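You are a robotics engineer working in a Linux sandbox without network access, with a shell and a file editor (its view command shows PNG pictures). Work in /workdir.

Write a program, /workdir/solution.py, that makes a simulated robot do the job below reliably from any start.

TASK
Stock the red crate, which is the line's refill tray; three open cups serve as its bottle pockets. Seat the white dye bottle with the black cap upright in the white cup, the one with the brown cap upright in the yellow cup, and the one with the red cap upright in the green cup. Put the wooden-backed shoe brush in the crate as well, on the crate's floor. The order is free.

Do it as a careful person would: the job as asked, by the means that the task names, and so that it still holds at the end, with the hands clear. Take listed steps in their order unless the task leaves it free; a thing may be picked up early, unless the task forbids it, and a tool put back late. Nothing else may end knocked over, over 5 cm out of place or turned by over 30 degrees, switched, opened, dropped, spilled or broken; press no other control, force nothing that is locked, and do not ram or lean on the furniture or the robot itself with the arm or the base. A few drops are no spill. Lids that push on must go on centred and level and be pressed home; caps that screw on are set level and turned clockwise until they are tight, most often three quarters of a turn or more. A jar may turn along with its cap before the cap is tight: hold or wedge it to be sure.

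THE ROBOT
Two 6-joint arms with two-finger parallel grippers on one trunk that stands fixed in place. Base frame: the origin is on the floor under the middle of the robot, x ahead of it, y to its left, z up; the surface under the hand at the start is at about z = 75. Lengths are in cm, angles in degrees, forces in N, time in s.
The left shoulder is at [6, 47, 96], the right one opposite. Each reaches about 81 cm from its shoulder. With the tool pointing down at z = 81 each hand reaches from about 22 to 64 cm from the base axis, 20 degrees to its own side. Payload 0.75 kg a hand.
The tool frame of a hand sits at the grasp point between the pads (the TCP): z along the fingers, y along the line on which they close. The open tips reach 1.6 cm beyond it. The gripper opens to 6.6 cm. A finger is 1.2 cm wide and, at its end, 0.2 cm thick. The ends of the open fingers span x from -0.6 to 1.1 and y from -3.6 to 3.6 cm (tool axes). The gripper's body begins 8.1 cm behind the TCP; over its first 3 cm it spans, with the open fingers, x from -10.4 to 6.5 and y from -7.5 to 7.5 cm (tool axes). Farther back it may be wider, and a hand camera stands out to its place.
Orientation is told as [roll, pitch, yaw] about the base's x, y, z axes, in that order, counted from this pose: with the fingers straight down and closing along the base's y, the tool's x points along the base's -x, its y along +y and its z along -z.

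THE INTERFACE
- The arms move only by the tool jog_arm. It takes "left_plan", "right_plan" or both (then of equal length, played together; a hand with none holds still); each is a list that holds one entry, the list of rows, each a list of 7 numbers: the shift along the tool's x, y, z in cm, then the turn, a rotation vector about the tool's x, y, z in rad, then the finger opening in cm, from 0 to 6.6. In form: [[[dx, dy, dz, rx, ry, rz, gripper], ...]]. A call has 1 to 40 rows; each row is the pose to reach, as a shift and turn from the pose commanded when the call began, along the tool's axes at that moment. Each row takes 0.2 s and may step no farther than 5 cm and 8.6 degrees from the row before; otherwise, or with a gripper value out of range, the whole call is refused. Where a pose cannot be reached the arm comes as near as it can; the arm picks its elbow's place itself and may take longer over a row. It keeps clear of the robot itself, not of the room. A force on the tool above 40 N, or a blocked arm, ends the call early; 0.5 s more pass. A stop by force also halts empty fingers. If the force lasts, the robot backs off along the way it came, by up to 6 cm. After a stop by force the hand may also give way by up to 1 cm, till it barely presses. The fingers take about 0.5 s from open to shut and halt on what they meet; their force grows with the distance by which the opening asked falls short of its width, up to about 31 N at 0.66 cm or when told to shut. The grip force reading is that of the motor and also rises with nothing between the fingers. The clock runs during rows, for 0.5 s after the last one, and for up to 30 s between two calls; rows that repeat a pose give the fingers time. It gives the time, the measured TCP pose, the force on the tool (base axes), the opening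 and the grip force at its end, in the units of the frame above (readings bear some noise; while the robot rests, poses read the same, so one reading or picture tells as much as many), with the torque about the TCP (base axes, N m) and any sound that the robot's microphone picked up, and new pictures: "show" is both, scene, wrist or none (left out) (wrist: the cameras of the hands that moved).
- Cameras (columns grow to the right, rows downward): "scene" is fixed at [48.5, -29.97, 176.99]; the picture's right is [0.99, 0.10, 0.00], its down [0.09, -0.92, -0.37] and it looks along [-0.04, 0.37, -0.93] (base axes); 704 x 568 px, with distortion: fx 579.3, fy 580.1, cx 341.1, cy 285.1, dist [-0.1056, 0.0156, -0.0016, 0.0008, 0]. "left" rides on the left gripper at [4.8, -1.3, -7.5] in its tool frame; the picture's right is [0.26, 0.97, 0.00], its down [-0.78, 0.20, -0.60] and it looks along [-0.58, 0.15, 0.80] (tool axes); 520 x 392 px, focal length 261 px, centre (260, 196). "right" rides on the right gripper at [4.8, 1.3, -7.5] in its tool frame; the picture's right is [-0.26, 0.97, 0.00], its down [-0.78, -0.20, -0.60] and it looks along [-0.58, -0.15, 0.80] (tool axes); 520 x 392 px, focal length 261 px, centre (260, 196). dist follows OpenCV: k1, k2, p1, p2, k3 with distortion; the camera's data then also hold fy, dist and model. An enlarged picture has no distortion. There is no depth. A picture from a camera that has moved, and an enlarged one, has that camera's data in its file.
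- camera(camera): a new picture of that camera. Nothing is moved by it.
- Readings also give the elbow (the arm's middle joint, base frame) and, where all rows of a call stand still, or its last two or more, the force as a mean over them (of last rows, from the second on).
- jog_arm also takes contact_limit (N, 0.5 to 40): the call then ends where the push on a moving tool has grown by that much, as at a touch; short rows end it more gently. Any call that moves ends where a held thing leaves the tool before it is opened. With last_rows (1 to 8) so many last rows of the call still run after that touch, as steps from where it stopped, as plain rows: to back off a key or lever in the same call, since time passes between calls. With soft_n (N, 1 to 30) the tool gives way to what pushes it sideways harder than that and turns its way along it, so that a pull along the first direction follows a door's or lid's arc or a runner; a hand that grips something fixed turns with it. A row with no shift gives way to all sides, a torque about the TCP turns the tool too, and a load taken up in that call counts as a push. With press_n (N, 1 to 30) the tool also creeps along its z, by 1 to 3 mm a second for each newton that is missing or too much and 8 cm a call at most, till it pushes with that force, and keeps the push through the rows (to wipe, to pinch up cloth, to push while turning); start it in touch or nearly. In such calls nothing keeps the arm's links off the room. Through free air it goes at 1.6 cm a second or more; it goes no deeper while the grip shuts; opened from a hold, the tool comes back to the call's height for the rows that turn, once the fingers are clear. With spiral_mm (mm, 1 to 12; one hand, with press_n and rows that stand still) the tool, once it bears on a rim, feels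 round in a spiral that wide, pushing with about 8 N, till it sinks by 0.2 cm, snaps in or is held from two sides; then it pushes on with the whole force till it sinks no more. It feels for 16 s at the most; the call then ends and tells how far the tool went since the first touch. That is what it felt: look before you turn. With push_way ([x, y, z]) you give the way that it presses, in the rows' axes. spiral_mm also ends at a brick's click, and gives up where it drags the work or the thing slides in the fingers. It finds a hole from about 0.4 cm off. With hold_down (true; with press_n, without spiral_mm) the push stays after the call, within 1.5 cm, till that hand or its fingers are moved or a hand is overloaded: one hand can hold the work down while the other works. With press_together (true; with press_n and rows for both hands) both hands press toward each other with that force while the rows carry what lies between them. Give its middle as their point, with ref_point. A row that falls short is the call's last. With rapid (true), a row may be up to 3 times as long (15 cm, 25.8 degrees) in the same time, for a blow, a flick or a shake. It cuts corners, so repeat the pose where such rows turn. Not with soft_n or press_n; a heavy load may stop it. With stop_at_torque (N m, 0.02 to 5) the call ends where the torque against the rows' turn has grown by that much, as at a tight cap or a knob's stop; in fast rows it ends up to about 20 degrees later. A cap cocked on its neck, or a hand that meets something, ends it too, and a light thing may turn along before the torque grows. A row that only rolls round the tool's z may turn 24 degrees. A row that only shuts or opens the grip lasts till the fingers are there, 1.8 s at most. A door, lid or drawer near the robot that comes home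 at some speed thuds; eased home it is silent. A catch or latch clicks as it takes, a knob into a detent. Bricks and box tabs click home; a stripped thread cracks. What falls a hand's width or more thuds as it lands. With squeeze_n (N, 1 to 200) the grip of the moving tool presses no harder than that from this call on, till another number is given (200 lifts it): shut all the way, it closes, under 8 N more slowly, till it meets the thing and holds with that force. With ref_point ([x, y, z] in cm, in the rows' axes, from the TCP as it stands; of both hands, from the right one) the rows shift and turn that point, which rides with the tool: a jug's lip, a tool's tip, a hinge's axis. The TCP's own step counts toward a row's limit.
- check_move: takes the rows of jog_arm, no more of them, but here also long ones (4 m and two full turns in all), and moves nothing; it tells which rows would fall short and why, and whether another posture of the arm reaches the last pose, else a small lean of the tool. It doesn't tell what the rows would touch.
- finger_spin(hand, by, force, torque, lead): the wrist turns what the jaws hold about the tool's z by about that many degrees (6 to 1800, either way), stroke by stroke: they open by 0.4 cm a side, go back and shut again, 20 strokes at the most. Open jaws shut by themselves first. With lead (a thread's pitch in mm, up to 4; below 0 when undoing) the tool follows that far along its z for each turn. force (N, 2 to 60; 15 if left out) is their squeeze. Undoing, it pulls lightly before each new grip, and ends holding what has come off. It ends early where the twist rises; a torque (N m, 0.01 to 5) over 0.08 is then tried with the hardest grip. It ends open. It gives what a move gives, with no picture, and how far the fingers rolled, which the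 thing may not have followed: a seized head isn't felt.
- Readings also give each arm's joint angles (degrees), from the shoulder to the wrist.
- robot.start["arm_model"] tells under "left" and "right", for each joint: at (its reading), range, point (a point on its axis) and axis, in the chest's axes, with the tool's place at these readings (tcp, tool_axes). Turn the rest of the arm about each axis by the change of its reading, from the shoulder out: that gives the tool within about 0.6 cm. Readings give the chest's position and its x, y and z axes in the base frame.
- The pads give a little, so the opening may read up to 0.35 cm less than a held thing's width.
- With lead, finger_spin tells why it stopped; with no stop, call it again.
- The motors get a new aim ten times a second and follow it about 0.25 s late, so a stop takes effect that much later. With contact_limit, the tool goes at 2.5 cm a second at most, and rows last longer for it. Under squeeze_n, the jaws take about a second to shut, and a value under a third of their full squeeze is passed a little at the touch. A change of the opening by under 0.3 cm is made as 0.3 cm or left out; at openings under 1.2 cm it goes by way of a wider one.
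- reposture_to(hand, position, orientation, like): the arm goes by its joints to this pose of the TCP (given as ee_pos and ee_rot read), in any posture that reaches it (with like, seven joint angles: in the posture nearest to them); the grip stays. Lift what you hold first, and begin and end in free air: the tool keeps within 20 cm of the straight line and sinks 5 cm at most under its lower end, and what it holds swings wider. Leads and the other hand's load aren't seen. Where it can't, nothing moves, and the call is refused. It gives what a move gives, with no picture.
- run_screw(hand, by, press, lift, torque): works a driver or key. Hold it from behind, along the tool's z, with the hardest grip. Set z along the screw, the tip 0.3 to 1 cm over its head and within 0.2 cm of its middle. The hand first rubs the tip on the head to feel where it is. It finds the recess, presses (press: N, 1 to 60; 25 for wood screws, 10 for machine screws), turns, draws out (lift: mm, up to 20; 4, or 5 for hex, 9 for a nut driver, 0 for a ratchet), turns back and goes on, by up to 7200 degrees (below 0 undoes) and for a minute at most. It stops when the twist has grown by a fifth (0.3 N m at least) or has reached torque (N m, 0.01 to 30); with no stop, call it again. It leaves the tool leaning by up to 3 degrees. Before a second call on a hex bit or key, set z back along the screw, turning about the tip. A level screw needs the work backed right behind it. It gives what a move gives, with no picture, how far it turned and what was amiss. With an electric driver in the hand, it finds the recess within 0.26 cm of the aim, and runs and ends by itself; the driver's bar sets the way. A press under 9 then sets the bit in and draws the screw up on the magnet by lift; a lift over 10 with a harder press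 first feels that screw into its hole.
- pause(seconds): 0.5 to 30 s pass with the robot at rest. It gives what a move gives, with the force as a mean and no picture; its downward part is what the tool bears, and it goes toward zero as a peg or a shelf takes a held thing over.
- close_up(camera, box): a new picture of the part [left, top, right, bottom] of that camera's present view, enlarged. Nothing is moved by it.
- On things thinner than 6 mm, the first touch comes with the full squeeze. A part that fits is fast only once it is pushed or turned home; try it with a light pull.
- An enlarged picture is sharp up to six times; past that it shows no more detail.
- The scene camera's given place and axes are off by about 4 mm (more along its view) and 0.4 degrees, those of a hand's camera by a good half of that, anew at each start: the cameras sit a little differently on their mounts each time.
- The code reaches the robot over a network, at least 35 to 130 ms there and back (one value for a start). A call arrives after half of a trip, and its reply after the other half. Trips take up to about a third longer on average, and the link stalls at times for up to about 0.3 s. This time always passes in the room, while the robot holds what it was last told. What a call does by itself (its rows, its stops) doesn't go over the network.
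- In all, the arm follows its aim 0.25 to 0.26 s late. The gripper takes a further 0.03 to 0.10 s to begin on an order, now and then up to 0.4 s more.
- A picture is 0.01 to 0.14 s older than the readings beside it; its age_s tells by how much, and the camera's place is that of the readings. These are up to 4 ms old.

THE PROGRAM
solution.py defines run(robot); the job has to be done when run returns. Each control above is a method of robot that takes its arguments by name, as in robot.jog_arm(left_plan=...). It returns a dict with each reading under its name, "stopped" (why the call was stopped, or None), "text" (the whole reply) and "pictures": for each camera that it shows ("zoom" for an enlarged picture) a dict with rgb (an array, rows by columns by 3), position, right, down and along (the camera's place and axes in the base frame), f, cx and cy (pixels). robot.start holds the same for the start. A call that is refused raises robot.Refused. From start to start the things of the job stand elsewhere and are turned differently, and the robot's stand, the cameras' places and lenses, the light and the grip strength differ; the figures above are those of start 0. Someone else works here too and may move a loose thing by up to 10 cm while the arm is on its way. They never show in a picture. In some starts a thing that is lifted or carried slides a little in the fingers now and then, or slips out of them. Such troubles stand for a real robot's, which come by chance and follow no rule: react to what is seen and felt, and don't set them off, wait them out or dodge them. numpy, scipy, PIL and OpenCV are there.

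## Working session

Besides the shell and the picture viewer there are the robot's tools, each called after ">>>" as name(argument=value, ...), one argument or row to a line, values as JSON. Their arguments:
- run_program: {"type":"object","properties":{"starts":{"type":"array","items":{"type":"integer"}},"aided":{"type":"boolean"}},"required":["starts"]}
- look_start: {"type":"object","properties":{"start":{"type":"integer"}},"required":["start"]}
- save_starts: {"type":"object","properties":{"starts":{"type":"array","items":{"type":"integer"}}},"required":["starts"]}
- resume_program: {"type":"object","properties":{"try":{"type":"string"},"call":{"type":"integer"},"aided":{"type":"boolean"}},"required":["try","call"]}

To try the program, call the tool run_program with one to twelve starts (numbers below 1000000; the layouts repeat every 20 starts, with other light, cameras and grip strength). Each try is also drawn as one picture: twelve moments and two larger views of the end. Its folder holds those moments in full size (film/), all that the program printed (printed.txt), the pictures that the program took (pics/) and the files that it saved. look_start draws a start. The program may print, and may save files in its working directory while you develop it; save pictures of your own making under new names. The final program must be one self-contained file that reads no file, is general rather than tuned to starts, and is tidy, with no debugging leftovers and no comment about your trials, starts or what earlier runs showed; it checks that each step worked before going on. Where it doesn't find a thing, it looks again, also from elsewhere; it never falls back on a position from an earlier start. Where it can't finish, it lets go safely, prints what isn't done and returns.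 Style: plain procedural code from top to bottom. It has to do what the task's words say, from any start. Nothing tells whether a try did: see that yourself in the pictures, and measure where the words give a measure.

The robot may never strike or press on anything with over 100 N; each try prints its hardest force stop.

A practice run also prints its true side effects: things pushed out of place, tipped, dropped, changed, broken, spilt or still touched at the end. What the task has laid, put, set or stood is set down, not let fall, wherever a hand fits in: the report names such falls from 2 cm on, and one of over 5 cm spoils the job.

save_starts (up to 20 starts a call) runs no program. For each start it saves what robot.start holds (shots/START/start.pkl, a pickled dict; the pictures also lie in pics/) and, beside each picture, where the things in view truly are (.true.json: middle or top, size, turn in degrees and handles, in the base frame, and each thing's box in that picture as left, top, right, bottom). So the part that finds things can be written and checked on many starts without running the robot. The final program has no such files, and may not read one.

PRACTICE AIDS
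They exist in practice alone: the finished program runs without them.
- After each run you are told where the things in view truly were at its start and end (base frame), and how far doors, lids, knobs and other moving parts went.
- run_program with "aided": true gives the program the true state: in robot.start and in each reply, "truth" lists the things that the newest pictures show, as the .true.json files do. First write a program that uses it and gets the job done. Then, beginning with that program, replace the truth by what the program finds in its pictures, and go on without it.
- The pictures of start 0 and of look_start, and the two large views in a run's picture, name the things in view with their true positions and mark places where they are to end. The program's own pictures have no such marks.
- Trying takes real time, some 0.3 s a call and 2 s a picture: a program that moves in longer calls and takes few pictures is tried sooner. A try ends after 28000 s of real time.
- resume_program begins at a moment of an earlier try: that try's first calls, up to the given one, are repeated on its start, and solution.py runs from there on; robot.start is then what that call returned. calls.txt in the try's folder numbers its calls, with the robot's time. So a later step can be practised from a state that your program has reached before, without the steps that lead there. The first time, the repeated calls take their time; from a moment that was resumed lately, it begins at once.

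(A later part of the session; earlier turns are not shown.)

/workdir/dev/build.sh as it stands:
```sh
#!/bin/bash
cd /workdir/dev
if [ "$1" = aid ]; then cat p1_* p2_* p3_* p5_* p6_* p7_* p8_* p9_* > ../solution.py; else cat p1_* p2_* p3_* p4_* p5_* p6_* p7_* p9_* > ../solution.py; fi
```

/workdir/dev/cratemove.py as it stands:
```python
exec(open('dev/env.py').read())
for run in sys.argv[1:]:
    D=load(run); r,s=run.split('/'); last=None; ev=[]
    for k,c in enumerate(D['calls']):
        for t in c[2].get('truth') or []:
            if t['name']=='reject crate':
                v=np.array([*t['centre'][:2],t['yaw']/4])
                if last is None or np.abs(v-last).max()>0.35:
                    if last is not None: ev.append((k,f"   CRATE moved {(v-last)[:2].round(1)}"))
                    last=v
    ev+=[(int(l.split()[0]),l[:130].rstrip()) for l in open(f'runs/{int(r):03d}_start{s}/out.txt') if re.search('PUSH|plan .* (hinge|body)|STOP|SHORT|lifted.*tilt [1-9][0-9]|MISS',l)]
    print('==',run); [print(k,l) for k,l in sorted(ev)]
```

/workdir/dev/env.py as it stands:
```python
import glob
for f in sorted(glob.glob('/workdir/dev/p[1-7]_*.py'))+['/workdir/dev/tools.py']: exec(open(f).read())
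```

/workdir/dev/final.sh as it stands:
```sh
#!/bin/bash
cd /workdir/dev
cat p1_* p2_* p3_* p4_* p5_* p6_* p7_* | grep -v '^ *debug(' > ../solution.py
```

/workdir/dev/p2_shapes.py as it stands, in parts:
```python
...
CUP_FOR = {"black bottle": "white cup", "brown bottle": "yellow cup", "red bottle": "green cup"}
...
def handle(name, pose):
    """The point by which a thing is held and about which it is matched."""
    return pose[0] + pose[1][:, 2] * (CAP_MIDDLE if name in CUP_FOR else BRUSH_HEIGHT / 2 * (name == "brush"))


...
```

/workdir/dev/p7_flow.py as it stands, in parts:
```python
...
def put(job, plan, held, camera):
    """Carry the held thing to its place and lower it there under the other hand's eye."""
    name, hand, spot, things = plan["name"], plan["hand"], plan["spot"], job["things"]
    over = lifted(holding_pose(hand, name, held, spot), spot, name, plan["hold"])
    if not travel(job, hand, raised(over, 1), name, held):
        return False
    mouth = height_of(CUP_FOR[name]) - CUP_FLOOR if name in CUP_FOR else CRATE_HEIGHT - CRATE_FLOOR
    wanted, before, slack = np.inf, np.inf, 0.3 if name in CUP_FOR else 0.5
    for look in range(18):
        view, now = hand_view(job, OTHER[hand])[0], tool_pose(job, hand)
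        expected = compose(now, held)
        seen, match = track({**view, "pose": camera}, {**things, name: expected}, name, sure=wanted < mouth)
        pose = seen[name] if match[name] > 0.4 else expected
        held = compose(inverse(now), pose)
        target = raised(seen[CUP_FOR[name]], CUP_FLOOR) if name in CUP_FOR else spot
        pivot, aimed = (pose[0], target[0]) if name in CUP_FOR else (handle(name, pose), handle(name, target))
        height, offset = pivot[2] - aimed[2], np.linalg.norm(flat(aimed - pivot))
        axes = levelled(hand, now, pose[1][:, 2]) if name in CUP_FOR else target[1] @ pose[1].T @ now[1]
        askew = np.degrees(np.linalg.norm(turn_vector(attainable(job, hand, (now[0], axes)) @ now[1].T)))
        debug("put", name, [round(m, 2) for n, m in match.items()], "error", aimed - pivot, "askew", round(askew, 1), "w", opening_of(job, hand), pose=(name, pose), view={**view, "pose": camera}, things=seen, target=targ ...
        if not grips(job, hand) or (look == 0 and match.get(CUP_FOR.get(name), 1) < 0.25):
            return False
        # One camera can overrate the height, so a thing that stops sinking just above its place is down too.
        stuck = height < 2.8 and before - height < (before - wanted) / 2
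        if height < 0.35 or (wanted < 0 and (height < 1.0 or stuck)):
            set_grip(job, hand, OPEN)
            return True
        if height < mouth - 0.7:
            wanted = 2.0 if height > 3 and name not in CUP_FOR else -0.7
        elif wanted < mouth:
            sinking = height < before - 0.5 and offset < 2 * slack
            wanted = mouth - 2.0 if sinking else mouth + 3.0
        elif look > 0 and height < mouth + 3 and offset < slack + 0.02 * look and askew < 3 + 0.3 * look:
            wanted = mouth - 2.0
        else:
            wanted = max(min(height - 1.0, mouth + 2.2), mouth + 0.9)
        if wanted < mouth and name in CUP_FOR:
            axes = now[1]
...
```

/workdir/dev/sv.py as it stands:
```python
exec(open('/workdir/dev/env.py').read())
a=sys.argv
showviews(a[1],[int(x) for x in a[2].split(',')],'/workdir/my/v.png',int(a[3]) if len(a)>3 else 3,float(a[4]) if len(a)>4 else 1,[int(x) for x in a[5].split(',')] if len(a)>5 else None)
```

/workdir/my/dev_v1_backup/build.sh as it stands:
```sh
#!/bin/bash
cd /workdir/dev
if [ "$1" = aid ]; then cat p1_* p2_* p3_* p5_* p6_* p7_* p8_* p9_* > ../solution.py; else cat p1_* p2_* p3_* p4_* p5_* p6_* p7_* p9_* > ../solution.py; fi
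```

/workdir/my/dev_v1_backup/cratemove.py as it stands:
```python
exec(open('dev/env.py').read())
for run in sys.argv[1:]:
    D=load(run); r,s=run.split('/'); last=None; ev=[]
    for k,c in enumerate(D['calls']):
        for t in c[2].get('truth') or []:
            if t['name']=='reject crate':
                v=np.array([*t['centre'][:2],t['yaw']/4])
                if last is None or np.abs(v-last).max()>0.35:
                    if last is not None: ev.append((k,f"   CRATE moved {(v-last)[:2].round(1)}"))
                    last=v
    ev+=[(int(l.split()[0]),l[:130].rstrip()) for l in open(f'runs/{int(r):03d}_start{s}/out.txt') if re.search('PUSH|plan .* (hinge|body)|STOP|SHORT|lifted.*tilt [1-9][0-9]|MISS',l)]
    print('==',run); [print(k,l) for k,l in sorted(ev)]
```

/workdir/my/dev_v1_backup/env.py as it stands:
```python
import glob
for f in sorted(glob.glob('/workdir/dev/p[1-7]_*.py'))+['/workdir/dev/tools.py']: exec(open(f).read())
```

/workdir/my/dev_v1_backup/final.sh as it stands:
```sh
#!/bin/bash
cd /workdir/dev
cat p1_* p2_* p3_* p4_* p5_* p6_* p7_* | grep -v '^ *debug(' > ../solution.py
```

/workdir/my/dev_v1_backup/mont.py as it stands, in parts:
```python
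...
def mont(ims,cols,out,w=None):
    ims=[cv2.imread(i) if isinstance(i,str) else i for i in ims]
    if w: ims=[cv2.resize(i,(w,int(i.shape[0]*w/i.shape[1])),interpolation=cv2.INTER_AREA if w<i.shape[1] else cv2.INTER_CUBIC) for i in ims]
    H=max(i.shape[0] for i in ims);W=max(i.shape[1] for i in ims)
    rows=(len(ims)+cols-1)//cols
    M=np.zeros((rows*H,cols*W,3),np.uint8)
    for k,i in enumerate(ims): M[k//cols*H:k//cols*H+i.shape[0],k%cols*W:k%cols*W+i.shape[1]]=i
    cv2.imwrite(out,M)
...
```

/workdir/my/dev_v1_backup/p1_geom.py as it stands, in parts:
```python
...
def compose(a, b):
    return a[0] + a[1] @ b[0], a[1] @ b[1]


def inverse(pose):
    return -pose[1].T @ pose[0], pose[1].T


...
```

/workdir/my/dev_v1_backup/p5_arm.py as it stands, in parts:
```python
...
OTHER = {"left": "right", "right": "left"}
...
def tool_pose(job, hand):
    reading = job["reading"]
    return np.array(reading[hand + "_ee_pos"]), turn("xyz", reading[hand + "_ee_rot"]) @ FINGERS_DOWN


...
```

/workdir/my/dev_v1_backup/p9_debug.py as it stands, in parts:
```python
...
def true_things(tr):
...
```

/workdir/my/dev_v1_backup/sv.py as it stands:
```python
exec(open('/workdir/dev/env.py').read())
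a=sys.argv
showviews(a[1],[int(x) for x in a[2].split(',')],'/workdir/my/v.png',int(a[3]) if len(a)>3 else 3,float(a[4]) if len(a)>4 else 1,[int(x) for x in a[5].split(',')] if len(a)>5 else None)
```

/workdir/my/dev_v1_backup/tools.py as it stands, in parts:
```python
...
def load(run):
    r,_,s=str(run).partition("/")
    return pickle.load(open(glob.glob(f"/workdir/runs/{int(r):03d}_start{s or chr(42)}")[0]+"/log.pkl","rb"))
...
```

View /workdir/my/v.png

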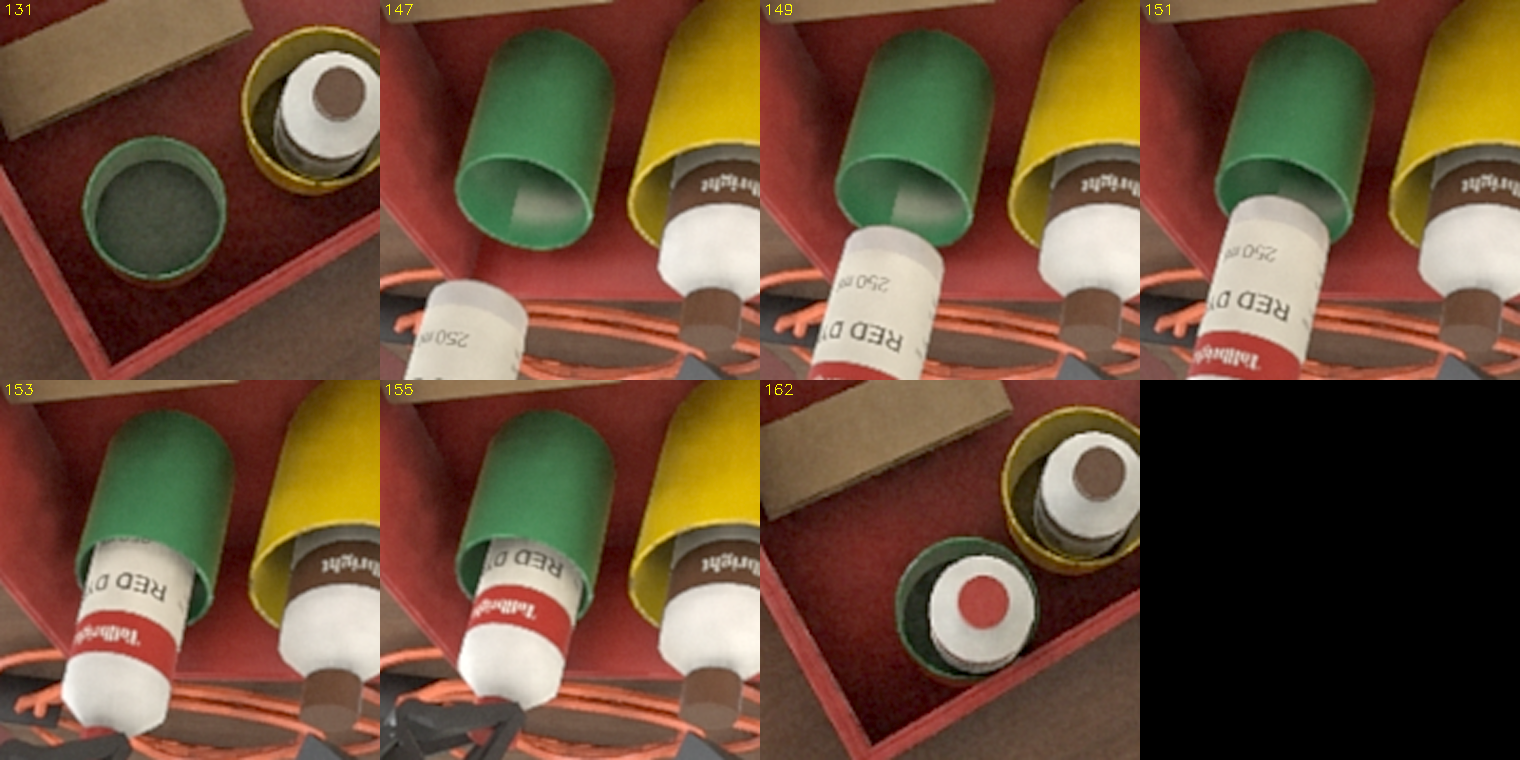

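```bash
cd /workdir; cat > solution.py <<'E'
import numpy as np, cv2
def show(robot, r, tag):
    print(tag, {k: r[k] for k in r if k.startswith('right') or k in ('clock','stopped')})
    c = robot.camera(camera='left')
    print('   ', [(t['name'], t.get('centre') or t.get('top'), t.get('tilt')) for t in c['truth'] if 'red' in t['name'] or 'glue' in t['name'] or 'dirty' in t['name']])
def run(robot):
    show(robot, robot.start, 'before')
    r = robot.jog_arm(right_plan=[[[0,0,0,0,0,0,6.6]]*2], squeeze_n=200, show='none')
    show(robot, r, 'opened'); print(r['text'][:300])
E
```

```text
(no output)
```

>>> resume_program(
  try="032_start96",
  call=131,
  aided=true,
)

```text
start 96: the program ran to its end; ended at 205 s after 3 calls; force stops 0; side effects: none; picture: runs/033_start96/film.png
truly, at the start (base frame, cm): black dye bottle middle [46.0, 36.0, 82.4], turned -90.0 degrees; mix cup top [60.0, 21.0, 75.8], turned -90.0 degrees; brown dye bottle middle [59.0, 36.0, 82.4], turned -90.0 degrees; mixed cup top [60.0, 10.0, 75.8], turned -90.0 degrees; red dye bottle middle [43.0, -16.0, 82.4], turned -90.0 degrees; dirty cup top [60.0, -1.0, 75.8], turned -90.0 degrees; shoe brush middle [60.0, -17.0, 76.9], turned 0.0 degrees; reject crate middle [54.0, 10.0, 80.0], turned -90.0 degrees; red dye bottle cap middle [43.0, -16.0, 89.2], turned -90.0 degrees; black dye bottle cap middle [46.0, 36.0, 89.2], turned -90.0 degrees; used glue cup middle [60.0, -1.0, 79.4], turned -90.0 degrees; brown dye bottle cap middle [59.0, 36.0, 89.2], turned -90.0 degrees; batch cup middle [60.0, 10.0, 79.9], turned -90.0 degrees; mixing cup middle [60.0, 21.0, 79.9], turned -90.0 degrees; outsole middle [50.4, -43.0, 78.6], turned -86.0 degrees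; outsole middle [50.4, -42.0, 77.3], turned -90.0 degrees
truly, at the end (base frame, cm): black dye bottle middle [60.2, 21.3, 83.2], turned -102.0 degrees; mix cup top [60.0, 21.0, 75.8], turned -90.0 degrees; brown dye bottle middle [60.5, 10.2, 83.2], turned -112.0 degrees; red dye bottle middle [63.3, 1.4, 83.2], turned -92.0 degrees; dirty cup top [62.6, 0.9, 75.8], turned -92.0 degrees; shoe brush middle [50.0, 2.0, 77.3], turned 84.0 degrees; reject crate middle [54.0, 10.0, 80.0], turned -90.0 degrees; red dye bottle cap middle [63.3, 1.4, 89.9], turned -92.0 degrees; brown dye bottle cap middle [60.5, 10.2, 89.9], turned -112.0 degrees; used glue cup middle [62.6, 0.9, 79.4], turned -92.0 degrees; batch cup middle [60.0, 10.0, 79.9], turned -90.0 degrees; black dye bottle cap middle [60.2, 21.3, 89.9], turned -102.0 degrees; mixing cup middle [60.0, 21.0, 79.9], turned -90.0 degrees; tied hose coil middle [89.6, -7.1, 79.4], turned -102.0 degrees
before {'stopped': None, 'clock': 203.3, 'right_ee_pos': [59.91, -0.59, 93.64], 'right_ee_rot': [0.4, -48.3, 40.3], 'right_contact_force': [4.6, 4.0, 3.9], 'right_wrist_torque': [-0.33, 0.32, -0.03], 'right_gripper_width': 2.66, 'right_grip_force': 22.3, 'right_joint angles': [40.7, 49.0, 0.0, 49.2, 0.1, 33.7, 0.1], 'right_elbow': [26.09, -29.7, 111.2], "right joints allow a turn about the tool's z of": [170.0, -170.0]}
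    [('red dye bottle', [60.2, -0.5, 85.1], 1), ('dirty cup', [60.1, -1.0, 75.8], None), ('red dye bottle cap', [60.1, -0.6, 91.9], 1), ('used glue cup', [60.1, -1.0, 79.4], 0)]
opened {'stopped': None, 'clock': 204.6, 'right_ee_pos': [59.99, -0.67, 93.64], 'right_ee_rot': [0.3, -48.3, 39.9], 'right_contact_force': [-3.4, -4.1, 2.3], 'right_mean force': [-0.99, -1.15, 3.09], 'right_wrist_torque': [-0.22, 0.36, 0.04], 'right_gripper_width': 6.61, 'right_grip_force': 0.1, 'right_joint angles': [40.7, 49.0, 0.0, 49.2, -0.5, 33.6, 0.9], 'right_elbow': [26.09, -29.7, 111.2], "right joints allow a turn about the tool's z of": [170.0, -170.0]}
    [('red dye bottle', [63.3, 1.4, 83.2], 0), ('dirty cup', [62.6, 0.9, 75.8], None), ('red dye bottle cap', [63.3, 1.4, 89.9], 0), ('used glue cup', [62.6, 0.9, 79.4], 0)]
clock: 204.6
left_ee_pos: [43.7, 8.78, 100.44]
left_ee_rot: [-3.4, -41.2, -31.5]
left_contact_force: [-1.7, 3.1, 0.9]
left_mean force: [-2.36, 2.62, 1.04]
left_wrist_torque: [0.03, 0.09, 0.02]
left_gripper_width: 6.61
left_grip_force: 0.0
left_joint angles: [48.2, 11.8, 0.0, 95.1, -14.0, 33.2, 24.3]
```

```bash
cd /workdir; cat > solution.py <<'E'
import numpy as np
from scipy.spatial.transform import Rotation
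def show(robot, r, tag):
    c = robot.camera(camera='left')
    print(tag, r['right_ee_pos'], r['right_contact_force'], [(t['name'][:9], t.get('centre'), t.get('tilt')) for t in c['truth'] if t['name'] in ('red dye bottle','used glue cup')])
def run(robot):
    r = robot.start; show(robot, r, 'before')
    R = Rotation.from_euler('xyz', r['right_ee_rot'], degrees=True).as_matrix() @ np.diag([-1., 1, -1])
    d = R.T @ np.array([0, 0, -1.])
    for k in range(3):
        r = robot.jog_arm(right_plan=[[[*(d * 0.8).tolist(), 0, 0, 0, 0.0]] * 2], show='none'); show(robot, r, 'down')
    r = robot.jog_arm(right_plan=[[[0,0,0,0,0,0,6.6]]*2], squeeze_n=200, show='none')
    show(robot, r, 'opened')
E
cat > my/reckon.py <<'E'
exec(open('/workdir/dev/env.py').read())
res={}
for d in sorted(glob.glob('/workdir/runs/029_*')+glob.glob('/workdir/runs/031_*')):
    D=pickle.load(open(d+'/log.pkl','rb')); first=None; last={}
    for v in D['views']:
        if v['tag'] not in ('lifted','put'): continue
        c=D['calls'][v['n']]; name=v['name']; cam=c[1]['camera']; hand=cam if v['tag']=='lifted' else OTHER[cam]
        now=tool_pose({'reading':[x[2] for x in D['calls'][:v['n']+1] if 'left_elbow' in x[2]][-1]},hand)
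        if v['tag']=='lifted': first=compose(inverse(now),v['things'][name]); key=(name,v['n']); continue
        T=true_things(c[2]['truth'])
        if name in T: last[key]=round((handle(name,compose(now,first))-handle(name,T[name]))[2],1)
    for (n,_),e in last.items(): res.setdefault(n,[]).append(float(e))
for n in res: print(n,'readings minus truth at the last look:',sorted(res[n]))
E
python3 my/reckon.py
```

```text
brush readings minus truth at the last look: [-0.6, -0.5, -0.5, -0.2, -0.2, -0.2, -0.2, -0.2, -0.2, 0.1, 0.2, 0.2, 0.2, 0.3, 0.5, 0.7, 0.8]
black bottle readings minus truth at the last look: [-0.7, -0.5, -0.4, -0.4, -0.1, -0.1, -0.1, -0.1, -0.1, -0.0, 0.0, -0.0, -0.0, 0.2, 0.3, 0.4]
brown bottle readings minus truth at the last look: [-0.8, -0.6, -0.5, -0.3, -0.2, -0.1, -0.1, -0.1, -0.1, 0.0, 0.0, 0.0, 0.1, 0.1, 0.1, 0.2, 0.4]
red bottle readings minus truth at the last look: [-0.9, -0.7, -0.5, -0.5, -0.4, -0.3, -0.1, -0.1, 0.1, 0.2, 0.3, 0.4, 0.5, 0.5, 0.9, 1.0]
```

>>> resume_program(
  try="032_start96",
  call=131,
  aided=true,
)

```text
start 96: the program ran to its end; ended at 208 s after 9 calls; force stops 0; side effects: none; picture: runs/034_start96/film.png
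truly, at the start (base frame, cm): black dye bottle middle [46.0, 36.0, 82.4], turned -90.0 degrees; mix cup top [60.0, 21.0, 75.8], turned -90.0 degrees; brown dye bottle middle [59.0, 36.0, 82.4], turned -90.0 degrees; mixed cup top [60.0, 10.0, 75.8], turned -90.0 degrees; red dye bottle middle [43.0, -16.0, 82.4], turned -90.0 degrees; dirty cup top [60.0, -1.0, 75.8], turned -90.0 degrees; shoe brush middle [60.0, -17.0, 76.9], turned 0.0 degrees; reject crate middle [54.0, 10.0, 80.0], turned -90.0 degrees; red dye bottle cap middle [43.0, -16.0, 89.2], turned -90.0 degrees; black dye bottle cap middle [46.0, 36.0, 89.2], turned -90.0 degrees; used glue cup middle [60.0, -1.0, 79.4], turned -90.0 degrees; brown dye bottle cap middle [59.0, 36.0, 89.2], turned -90.0 degrees; batch cup middle [60.0, 10.0, 79.9], turned -90.0 degrees; mixing cup middle [60.0, 21.0, 79.9], turned -90.0 degrees; outsole middle [50.4, -43.0, 78.6], turned -86.0 degrees; outsole middle [50.4, -42.0, 77.3], turned -90.0 degrees
truly, at the end (base frame, cm): black dye bottle middle [60.2, 21.3, 83.2], turned -102.0 degrees; mix cup top [60.0, 21.0, 75.8], turned -90.0 degrees; brown dye bottle middle [60.5, 10.2, 83.2], turned -112.0 degrees; red dye bottle middle [60.3, -0.5, 83.2], turned -89.0 degrees; dirty cup top [60.1, -1.0, 75.8], turned -90.0 degrees; shoe brush middle [50.0, 2.0, 77.3], turned 84.0 degrees; reject crate middle [54.0, 10.0, 80.0], turned -90.0 degrees; red dye bottle cap middle [60.3, -0.5, 89.9], turned -89.0 degrees; brown dye bottle cap middle [60.5, 10.2, 89.9], turned -112.0 degrees; used glue cup middle [60.1, -1.0, 79.4], turned -90.0 degrees; batch cup middle [60.0, 10.0, 79.9], turned -90.0 degrees; black dye bottle cap middle [60.2, 21.3, 89.9],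 turned -102.0 degrees; mixing cup middle [60.0, 21.0, 79.9], turned -90.0 degrees; tied hose coil middle [89.6, -7.1, 79.4], turned -102.0 degrees
before [59.91, -0.59, 93.64] [4.6, 4.0, 3.9] [('red dye b', [60.2, -0.5, 85.1], 1), ('used glue', [60.1, -1.0, 79.4], 0)]
down [59.95, -0.59, 92.86] [2.6, 3.3, 3.6] [('red dye b', [60.2, -0.5, 84.3], 1), ('used glue', [60.1, -1.0, 79.4], 0)]
down [59.93, -0.58, 92.07] [4.6, 4.6, 3.7] [('red dye b', [60.2, -0.5, 83.5], 1), ('used glue', [60.1, -1.0, 79.4], 0)]
down [60.0, -0.52, 91.73] [4.5, 5.5, 5.1] [('red dye b', [60.2, -0.5, 83.2], 0), ('used glue', [60.1, -1.0, 79.4], 0)]
opened [59.98, -0.56, 91.55] [6.0, 5.7, 6.2] [('red dye b', [60.3, -0.5, 83.2], 0), ('used glue', [60.1, -1.0, 79.4], 0)]
```

```bash
cd /workdir; python3 - <<'E'
p='dev/p7_flow.py'; s=open(p).read()
def rep(old,new):
    global s
    assert s.count(old)==1, old
    s=s.replace(old,new)
rep('''        # One camera can overrate the height, so a thing that stops sinking just above its place is down too.
        stuck = height < 2.8 and before - height < (before - wanted) / 2
        if height < 0.35 or (wanted < 0 and (height < 1.0 or stuck)):
''','''        # The camera sees little of the brush but its back and can overrate its height, so the readings count too.
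        reckoned = handle(name, compose(now, taken))[2] - aimed[2] if name == "brush" else height
        landed = min(height, reckoned) < 1.0 and before - height < (before - wanted) / 2
        if height < 0.35 or (wanted < 0 and (height < 2 * slack or landed)):
''')
rep('''    wanted, before, slack = np.inf, np.inf, 0.3 if name in CUP_FOR else 0.5
''','''    taken, wanted, before, slack = held, np.inf, np.inf, 0.3 if name in CUP_FOR else 0.5
''')
rep('''            wanted = 2.0 if height > 3 and name not in CUP_FOR else -0.7
''','''            wanted = 2.0 if height > 3 and name not in CUP_FOR else -min(height / 3, 0.7)
''')
open(p,'w').write(s)
E
bash dev/build.sh; python3 -W error -c "import ast;ast.parse(open('solution.py').read())"; python3 -W error -c "
import numpy as np
b=w=np.inf
print(b-3.0 < (b-w)/2)"
python3 - <<'E'
import sys,cv2,glob,json,numpy as np
sys.path.insert(0,'/workdir/dev'); from mont import mont
ims=[]
for s,c in ((89,[44,15]),(94,[49,15]),(99,[49,12]),(103,[44,5]),(106,[54,5])):
    d=f'/workdir/runs/032_start{s}'
    calls=[l.split() for l in open(d+'/calls.txt')]
    cams=[k for k,l in enumerate(calls) if l[3]=='camera']
    pics=sorted(f for f in glob.glob(d+'/pics/*.png') if '/000_' not in f)
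    row=[]
    for k,f in zip(cams,pics):
        if 'scene' in f and (k+1==len(calls) or calls[k+1][3]=='check_move'):
            j=json.load(open(f.replace('png','json'))); v=np.array([*c,80])-j['position']; z=v@j['along']
            u=int(v@j['right']/z*j['f']+j['cx']),int(v@j['down']/z*j['f']+j['cy']); r=int(40/z*j['f'])
            im=cv2.resize(cv2.getRectSubPix(cv2.imread(f),(2*r,2*r),u),(190,190),interpolation=cv2.INTER_AREA)
            cv2.putText(im,f'{s} {float(calls[k][1]):.0f}s',(3,14),0,0.45,(0,255,255),1); row.append(im)
    print(s,len(row)); ims+=(row+[row[0]*0]*10)[:10]
mont(ims,10,'/workdir/my/v.png')
E
```

```text
False
89 9
94 6
99 11
103 7
106 6Exception ignored in: <_io.FileIO name='solution.py' mode='rb' closefd=True>
Traceback (most recent call last):
  File "<string>", line 1, in <module>
ResourceWarning: unclosed file <_io.TextIOWrapper name='solution.py' mode='r' encoding='UTF-8'>
```

View /workdir/my/v.png

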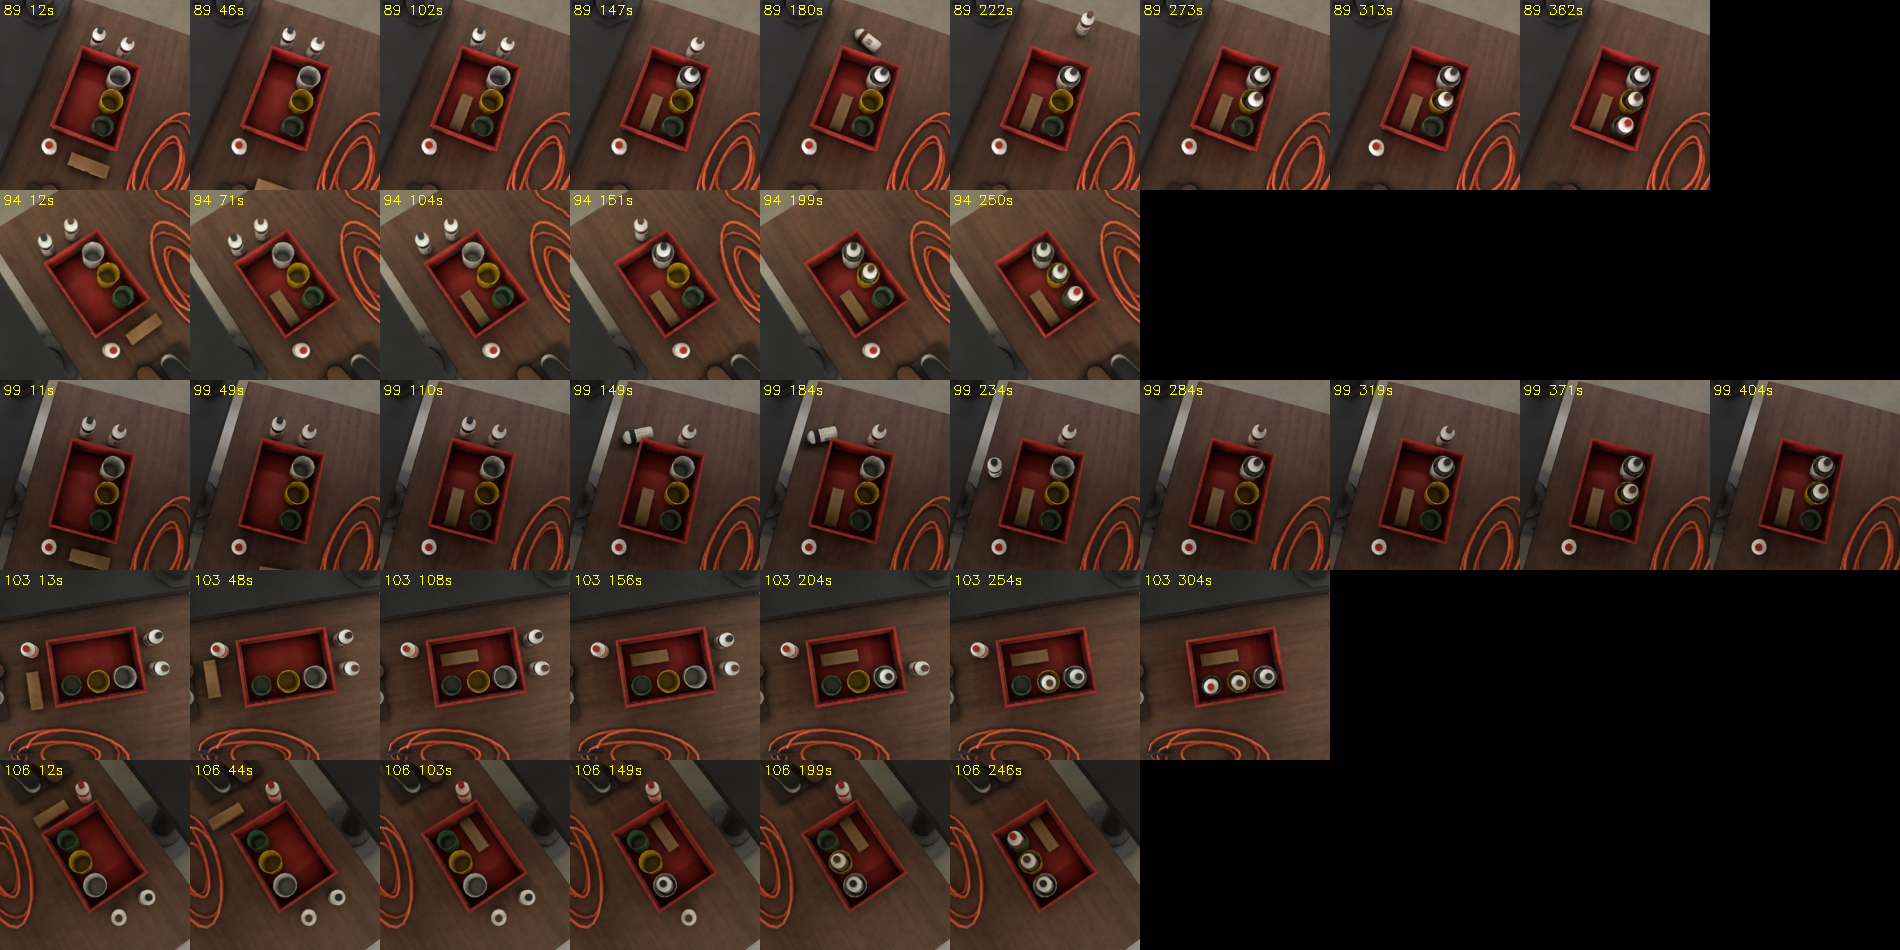

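>>> run_program(
  starts=[56,76,96,116],
  aided=true,
)

```text
start 56: the program ran to its end; ended at 266 s after 140 calls; force stops 0; side effects: none; picture: runs/035_start56/film.png
truly, at the start (base frame, cm): black dye bottle middle [46.0, 36.0, 82.4], turned -90.0 degrees; mix cup top [60.0, 21.0, 75.8], turned -90.0 degrees; brown dye bottle middle [59.0, 36.0, 82.4], turned -90.0 degrees; mixed cup top [60.0, 10.0, 75.8], turned -90.0 degrees; red dye bottle middle [43.0, -16.0, 82.4], turned -90.0 degrees; dirty cup top [60.0, -1.0, 75.8], turned -90.0 degrees; shoe brush middle [60.0, -17.0, 76.9], turned 0.0 degrees; reject crate middle [54.0, 10.0, 80.0], turned -90.0 degrees; red dye bottle cap middle [43.0, -16.0, 89.2], turned -90.0 degrees; black dye bottle cap middle [46.0, 36.0, 89.2], turned -90.0 degrees; brown dye bottle cap middle [59.0, 36.0, 89.2], turned -90.0 degrees; mixing cup middle [60.0, 21.0, 79.9], turned -90.0 degrees; batch cup middle [60.0, 10.0, 79.9], turned -90.0 degrees; used glue cup middle [60.0, -1.0, 79.4], turned -90.0 degrees; outsole middle [50.4, -43.0, 78.6], turned -86.0 degrees; outsole middle [50.4, -42.0, 77.3], turned -90.0 degrees
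truly, at the end (base frame, cm): black dye bottle middle [59.5, 20.4, 83.2], turned -105.0 degrees; brown dye bottle middle [60.2, 9.6, 83.2], turned -115.0 degrees; red dye bottle middle [59.7, -1.3, 83.2], turned -89.0 degrees; dirty cup top [59.6, -1.4, 75.8], turned -90.0 degrees; shoe brush middle [48.1, 1.5, 77.3], turned 89.0 degrees; reject crate middle [53.7, 9.6, 80.0], turned -90.0 degrees; outsole middle [50.4, -43.0, 78.6], turned -86.0 degrees; outsole middle [50.4, -42.0, 77.3], turned -90.0 degrees
Done: the three bottles stand in their cups and the brush lies in the crate.

start 76: the program ran to its end; ended at 224 s after 137 calls; force stops 3, the hardest at 40 N; side effects: none; picture: runs/035_start76/film.png
truly, at the start (base frame, cm): black dye bottle middle [46.0, 36.0, 82.4], turned -90.0 degrees; mix cup top [60.0, 21.0, 75.8], turned -90.0 degrees; brown dye bottle middle [59.0, 36.0, 82.4], turned -90.0 degrees; mixed cup top [60.0, 10.0, 75.8], turned -90.0 degrees; red dye bottle middle [43.0, -16.0, 82.4], turned -90.0 degrees; dirty cup top [60.0, -1.0, 75.8], turned -90.0 degrees; shoe brush middle [60.0, -17.0, 76.9], turned 0.0 degrees; reject crate middle [54.0, 10.0, 80.0], turned -90.0 degrees; red dye bottle cap middle [43.0, -16.0, 89.2], turned -90.0 degrees; black dye bottle cap middle [46.0, 36.0, 89.2], turned -90.0 degrees; used glue cup middle [60.0, -1.0, 79.4], turned -90.0 degrees; batch cup middle [60.0, 10.0, 79.9], turned -90.0 degrees; brown dye bottle cap middle [59.0, 36.0, 89.2], turned -90.0 degrees; mixing cup middle [60.0, 21.0, 79.9], turned -90.0 degrees
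truly, at the end (base frame, cm): black dye bottle middle [60.3, 21.2, 83.2], turned -104.0 degrees; brown dye bottle middle [60.6, 10.4, 83.2], turned -115.0 degrees; red dye bottle middle [62.0, -0.5, 83.2], turned -90.0 degrees; dirty cup top [61.8, -0.8, 75.8], turned -84.0 degrees; shoe brush middle [50.8, 2.7, 77.3], turned 87.0 degrees; reject crate middle [54.1, 10.2, 80.0], turned -90.0 degrees; outsole middle [50.3, -43.0, 78.6], turned -86.0 degrees; outsole middle [50.3, -42.0, 77.3], turned -90.0 degrees
Done: the three bottles stand in their cups and the brush lies in the crate.

start 96: the program ran to its end; ended at 218 s after 133 calls; force stops 0; side effects: none; picture: runs/035_start96/film.png
truly, at the start (base frame, cm): black dye bottle middle [46.0, 36.0, 82.4], turned -90.0 degrees; mix cup top [60.0, 21.0, 75.8], turned -90.0 degrees; brown dye bottle middle [59.0, 36.0, 82.4], turned -90.0 degrees; mixed cup top [60.0, 10.0, 75.8], turned -90.0 degrees; red dye bottle middle [43.0, -16.0, 82.4], turned -90.0 degrees; dirty cup top [60.0, -1.0, 75.8], turned -90.0 degrees; shoe brush middle [60.0, -17.0, 76.9], turned 0.0 degrees; reject crate middle [54.0, 10.0, 80.0], turned -90.0 degrees; red dye bottle cap middle [43.0, -16.0, 89.2], turned -90.0 degrees; black dye bottle cap middle [46.0, 36.0, 89.2], turned -90.0 degrees; used glue cup middle [60.0, -1.0, 79.4], turned -90.0 degrees; brown dye bottle cap middle [59.0, 36.0, 89.2], turned -90.0 degrees; batch cup middle [60.0, 10.0, 79.9], turned -90.0 degrees; mixing cup middle [60.0, 21.0, 79.9], turned -90.0 degrees; outsole middle [50.4, -43.0, 78.6], turned -86.0 degrees; outsole middle [50.4, -42.0, 77.3], turned -90.0 degrees
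truly, at the end (base frame, cm): black dye bottle middle [59.9, 20.8, 83.2], turned -104.0 degrees; mix cup top [60.0, 21.1, 75.8], turned -90.0 degrees; brown dye bottle middle [60.4, 10.1, 83.2], turned -113.0 degrees; red dye bottle middle [60.2, -0.8, 83.2], turned -88.0 degrees; dirty cup top [60.1, -0.9, 75.8], turned -90.0 degrees; shoe brush middle [50.1, 2.1, 77.3], turned 84.0 degrees; reject crate middle [54.0, 10.1, 80.0], turned -90.0 degrees; outsole middle [50.4, -43.0, 78.6], turned -86.0 degrees; outsole middle [50.4, -42.0, 77.3], turned -90.0 degrees
Done: the three bottles stand in their cups and the brush lies in the crate.

start 116: the program ran to its end; ended at 261 s after 140 calls; force stops 0; side effects: none; picture: runs/035_start116/film.png
truly, at the start (base frame, cm): black dye bottle middle [46.0, 36.0, 82.4], turned -90.0 degrees; mix cup top [60.0, 21.0, 75.8], turned -90.0 degrees; brown dye bottle middle [59.0, 36.0, 82.4], turned -90.0 degrees; mixed cup top [60.0, 10.0, 75.8], turned -90.0 degrees; red dye bottle middle [43.0, -16.0, 82.4], turned -90.0 degrees; dirty cup top [60.0, -1.0, 75.8], turned -90.0 degrees; shoe brush middle [60.0, -17.0, 76.9], turned 0.0 degrees; reject crate middle [54.0, 10.0, 80.0], turned -90.0 degrees; red dye bottle cap middle [43.0, -16.0, 89.2], turned -90.0 degrees; black dye bottle cap middle [46.0, 36.0, 89.2], turned -90.0 degrees; used glue cup middle [60.0, -1.0, 79.4], turned -90.0 degrees; brown dye bottle cap middle [59.0, 36.0, 89.2], turned -90.0 degrees; batch cup middle [60.0, 10.0, 79.9], turned -90.0 degrees; mixing cup middle [60.0, 21.0, 79.9], turned -90.0 degrees; outsole middle [50.4, -43.0, 78.6], turned -86.0 degrees; outsole middle [50.4, -42.0, 77.3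], turned -90.0 degrees
truly, at the end (base frame, cm): black dye bottle middle [59.7, 20.8, 83.2], turned -103.0 degrees; mix cup top [59.7, 20.6, 75.8], turned -90.0 degrees; brown dye bottle middle [60.1, 9.8, 83.2], turned -115.0 degrees; red dye bottle middle [59.5, -1.1, 83.2], turned -90.0 degrees; dirty cup top [59.6, -1.4, 75.8], turned -90.0 degrees; shoe brush middle [47.4, 1.5, 77.3], turned 90.0 degrees; reject crate middle [53.6, 9.6, 80.0], turned -90.0 degrees; outsole middle [50.4, -43.0, 78.6], turned -86.0 degrees; outsole middle [50.4, -42.0, 77.3], turned -90.0 degrees
Done: the three bottles stand in their cups and the brush lies in the crate.
```

```bash
cd /workdir; bash dev/final.sh; for s in 76 96 56; do echo == $s; grep -E "put brush|STOP|SHORT|lifted brush|plan brush|SOUND|register" runs/035_start$s/out.txt | sed 's/  */ /g; s/ bottle//' | cut -c1-150 | head -$([ $s = 76 ] && echo 22 || echo 11); done; python3 dev/cratemove.py 35/76 35/96 35/56 35/116 | cut -c1-100; python3 dev/sv.py 35/76 $(grep "put brush" runs/035_start76/out.txt | sed 's/.* v//' | sed -n '1p;3p;$p' | paste -sd,) 3 1.5 120,0,420,220
```

```text
== 76
4 12s plan brush across -0.31 right [ 31.42 57.18 78.6 -5.15 -3.09 -30.87] (array([48.77, 1.6 , 75.4 ]), 90)
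6 23s register {'crate': 0.87, 'yellow cup': 0.97, 'green cup': 0.98, 'white cup': 1.0} v0
23 40s lifted brush match 0.71 w 5.12 slid [-0.02 -0.19 -0.39] tilt 9 | off [0.3 0.2 0.6] ax [ 3.2 -8.8] v7
25 47s put brush [0.77] error [ 0.63 0.73 -14.73] askew 6.2 w 5.12 | off [-0.9 0.1 0.8] ax [ 12.7 -15.6] v8
27 49s put brush [0.86] error [ 0.52 -0.23 -13.32] askew 1.8 w 5.12 | off [-1.2 -0.1 1.1] ax [ 14.1 -15.3] v9
29 50s put brush [0.93] error [ 0.46 0.19 -11.61] askew 1.3 w 5.12 | off [-1.4 -0.1 1.4] ax [ 11.5 -12.8] v10
31 52s put brush [0.94] error [-0.03 0.03 -7.75] askew 0.1 w 5.12 | off [-1.4 -0. 1.5] ax [ 9.2 -9.2] v11
33 54s put brush [0.72] error [-0.17 0.13 -1.93] askew 0.4 w 5.12 | off [-1.3 -0. 1.6] ax [ 5.4 -5.4] v12
35 56s put brush [0.64] error [-0.45 -0.51 -1.74] askew 0.2 w 5.12 | off [-1.4 0. 1.7] ax [ 6.6 -6.3] v13
36 57s STOP stopped in row 4 (right hand): the force on the tool passed its limit at 40 N (the readings are from after the
38 59s put brush [0.62] error [-0.69 -0.76 -1.69] askew 0.1 w 5.12 | off [-1.3 0.1 1.7] ax [ 7.3 -7.3] v14
39 61s STOP stopped in row 4 (right hand): the force on the tool passed its limit at 40 N (the readings are from after the
41 63s put brush [0.63] error [-0.76 -0.77 -1.6 ] askew 0.4 w 5.12 | off [-1.3 0.1 1.6] ax [ 7. -7.3] v15
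42 64s STOP stopped in row 1 (right hand): the force on the tool passed its limit at 40 N (the readings are from after the
49 87s register {'crate': 0.0, 'yellow cup': 0.99, 'green cup': 0.85, 'white cup': 0.84} v16
80 134s register {'crate': 0.87, 'yellow cup': 0.82, 'green cup': 0.77, 'white cup': 0.78} v27
111 186s register {'crate': 0.0, 'yellow cup': 0.87, 'green cup': 0.89, 'white cup': 1.0} v38
== 96
4 12s plan brush across -0.5 right [ 31.45 57.05 78.6 -5.15 -3.07 -30.73] (array([48.62, 1.73, 75.4 ]), 90)
6 23s register {'crate': 0.89, 'yellow cup': 0.98, 'green cup': 1.0, 'white cup': 0.94} v0
25 42s lifted brush match 0.77 w 5.14 slid [-0.04 -0.07 -0.11] tilt 8 | off [0.3 0.3 0.2] ax [ 5.4 -5.5] v8
27 49s put brush [0.79] error [ 0.89 1.06 -14.52] askew 3.6 w 5.14 | off [-1.1 -0.1 0.9] ax [ 10.9 -13.4] v9
29 51s put brush [0.81] error [ 0.62 -0.28 -13.55] askew 1.4 w 5.14 | off [-1.4 -0.2 1.3] ax [ 13.3 -14.3] v10
31 52s put brush [0.83] error [ 0.26 -0.05 -11.77] askew 0.6 w 5.14 | off [-1.5 -0.2 1.5] ax [ 12.1 -12.5] v11
33 54s put brush [0.86] error [ 0.08 0.07 -7.71] askew 0.4 w 5.14 | off [-1.6 -0.1 1.6] ax [ 8.8 -8.2] v12
35 56s put brush [0.67] error [-0.25 0.19 -2.11] askew 0.1 w 5.14 | off [-1.4 -0.1 1.6] ax [ 4.7 -4.8] v13
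37 58s put brush [0.67] error [-0.83 -0.52 -1.88] askew 0.8 w 5.14 | off [-1.4 -0.1 1.9] ax [ 6.2 -6. ] v14
45 82s register {'crate': 0.0, 'yellow cup': 0.97, 'green cup': 1.0, 'white cup': 0.92} v15
74 128s register {'crate': 0.88, 'yellow cup': 0.96, 'green cup': 0.88, 'white cup': 0.93} v25
== 56
4 11s plan brush across -0.64 right [ 31.25 56.97 78.6 -5.14 -3.11 -31.09] (array([48.65, 1.29, 75.4 ]), 90)
6 25s register {'crate': 0.78, 'yellow cup': 0.94, 'green cup': 1.0, 'white cup': 0.95} v0
17 47s plan brush across 0.5 right [ 27.67 54.44 78.6 -16.06 -8.25 -26.49] (array([47.65, 1.31, 75.4 ]), 90)
19 65s register {'crate': 0.84, 'yellow cup': 0.94, 'green cup': 1.0, 'white cup': 1.0} v3
32 81s lifted brush match 0.94 w 5.13 slid [-0.02 0.17 -0.02] tilt 2 | off [-0.1 0.4 0.1] ax [ 2. -0.3] v8
34 88s put brush [0.73] error [ -0.22 0.74 -14.04] askew 3.2 w 5.13 | off [ 0.1 -0.5 -0.1] ax [ 9.4 -9.1] v9
36 89s put brush [0.57] error [ 0.75 -0.09 -10.97] askew 0.6 w 5.13 | off [-0.6 -0.4 -0.5] ax [ 8.9 -7.7] v10
38 91s put brush [0.53] error [ 0.14 -0.09 -10.79] askew 0.2 w 5.13 | off [-0.7 -0.4 -0.4] ax [ 9.8 -8.5] v11
40 92s put brush [0.62] error [ 0.07 0.03 -7.4 ] askew 0.3 w 5.13 | off [-0.7 -0.4 -0.4] ax [ 6.3 -5.4] v12
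42 95s put brush [0.83] error [-0.7 -0.04 -2.72] askew 0.3 w 5.13 | off [-0.4 -0.4 0.3] ax [ 1.2 -1. ] v13
44 96s put brush [0.92] error [-0.41 -0.13 -0.33] askew 0.7 w 5.13 | off [-0.4 -0.5 0.2] ax [ 0.5 -0.3] v14
== 35/76
36 36 57s STOP stopped in row 4 (right hand): the force on the tool passed its limit at 40 N (the re
39 39 61s STOP stopped in row 4 (right hand): the force on the tool passed its limit at 40 N (the re
42 42 64s STOP stopped in row 1 (right hand): the force on the tool passed its limit at 40 N (the re
== 35/96
== 35/56
46    CRATE moved [-0.3 -0.4]
== 35/116
44    CRATE moved [-0.4 -0.4]
```

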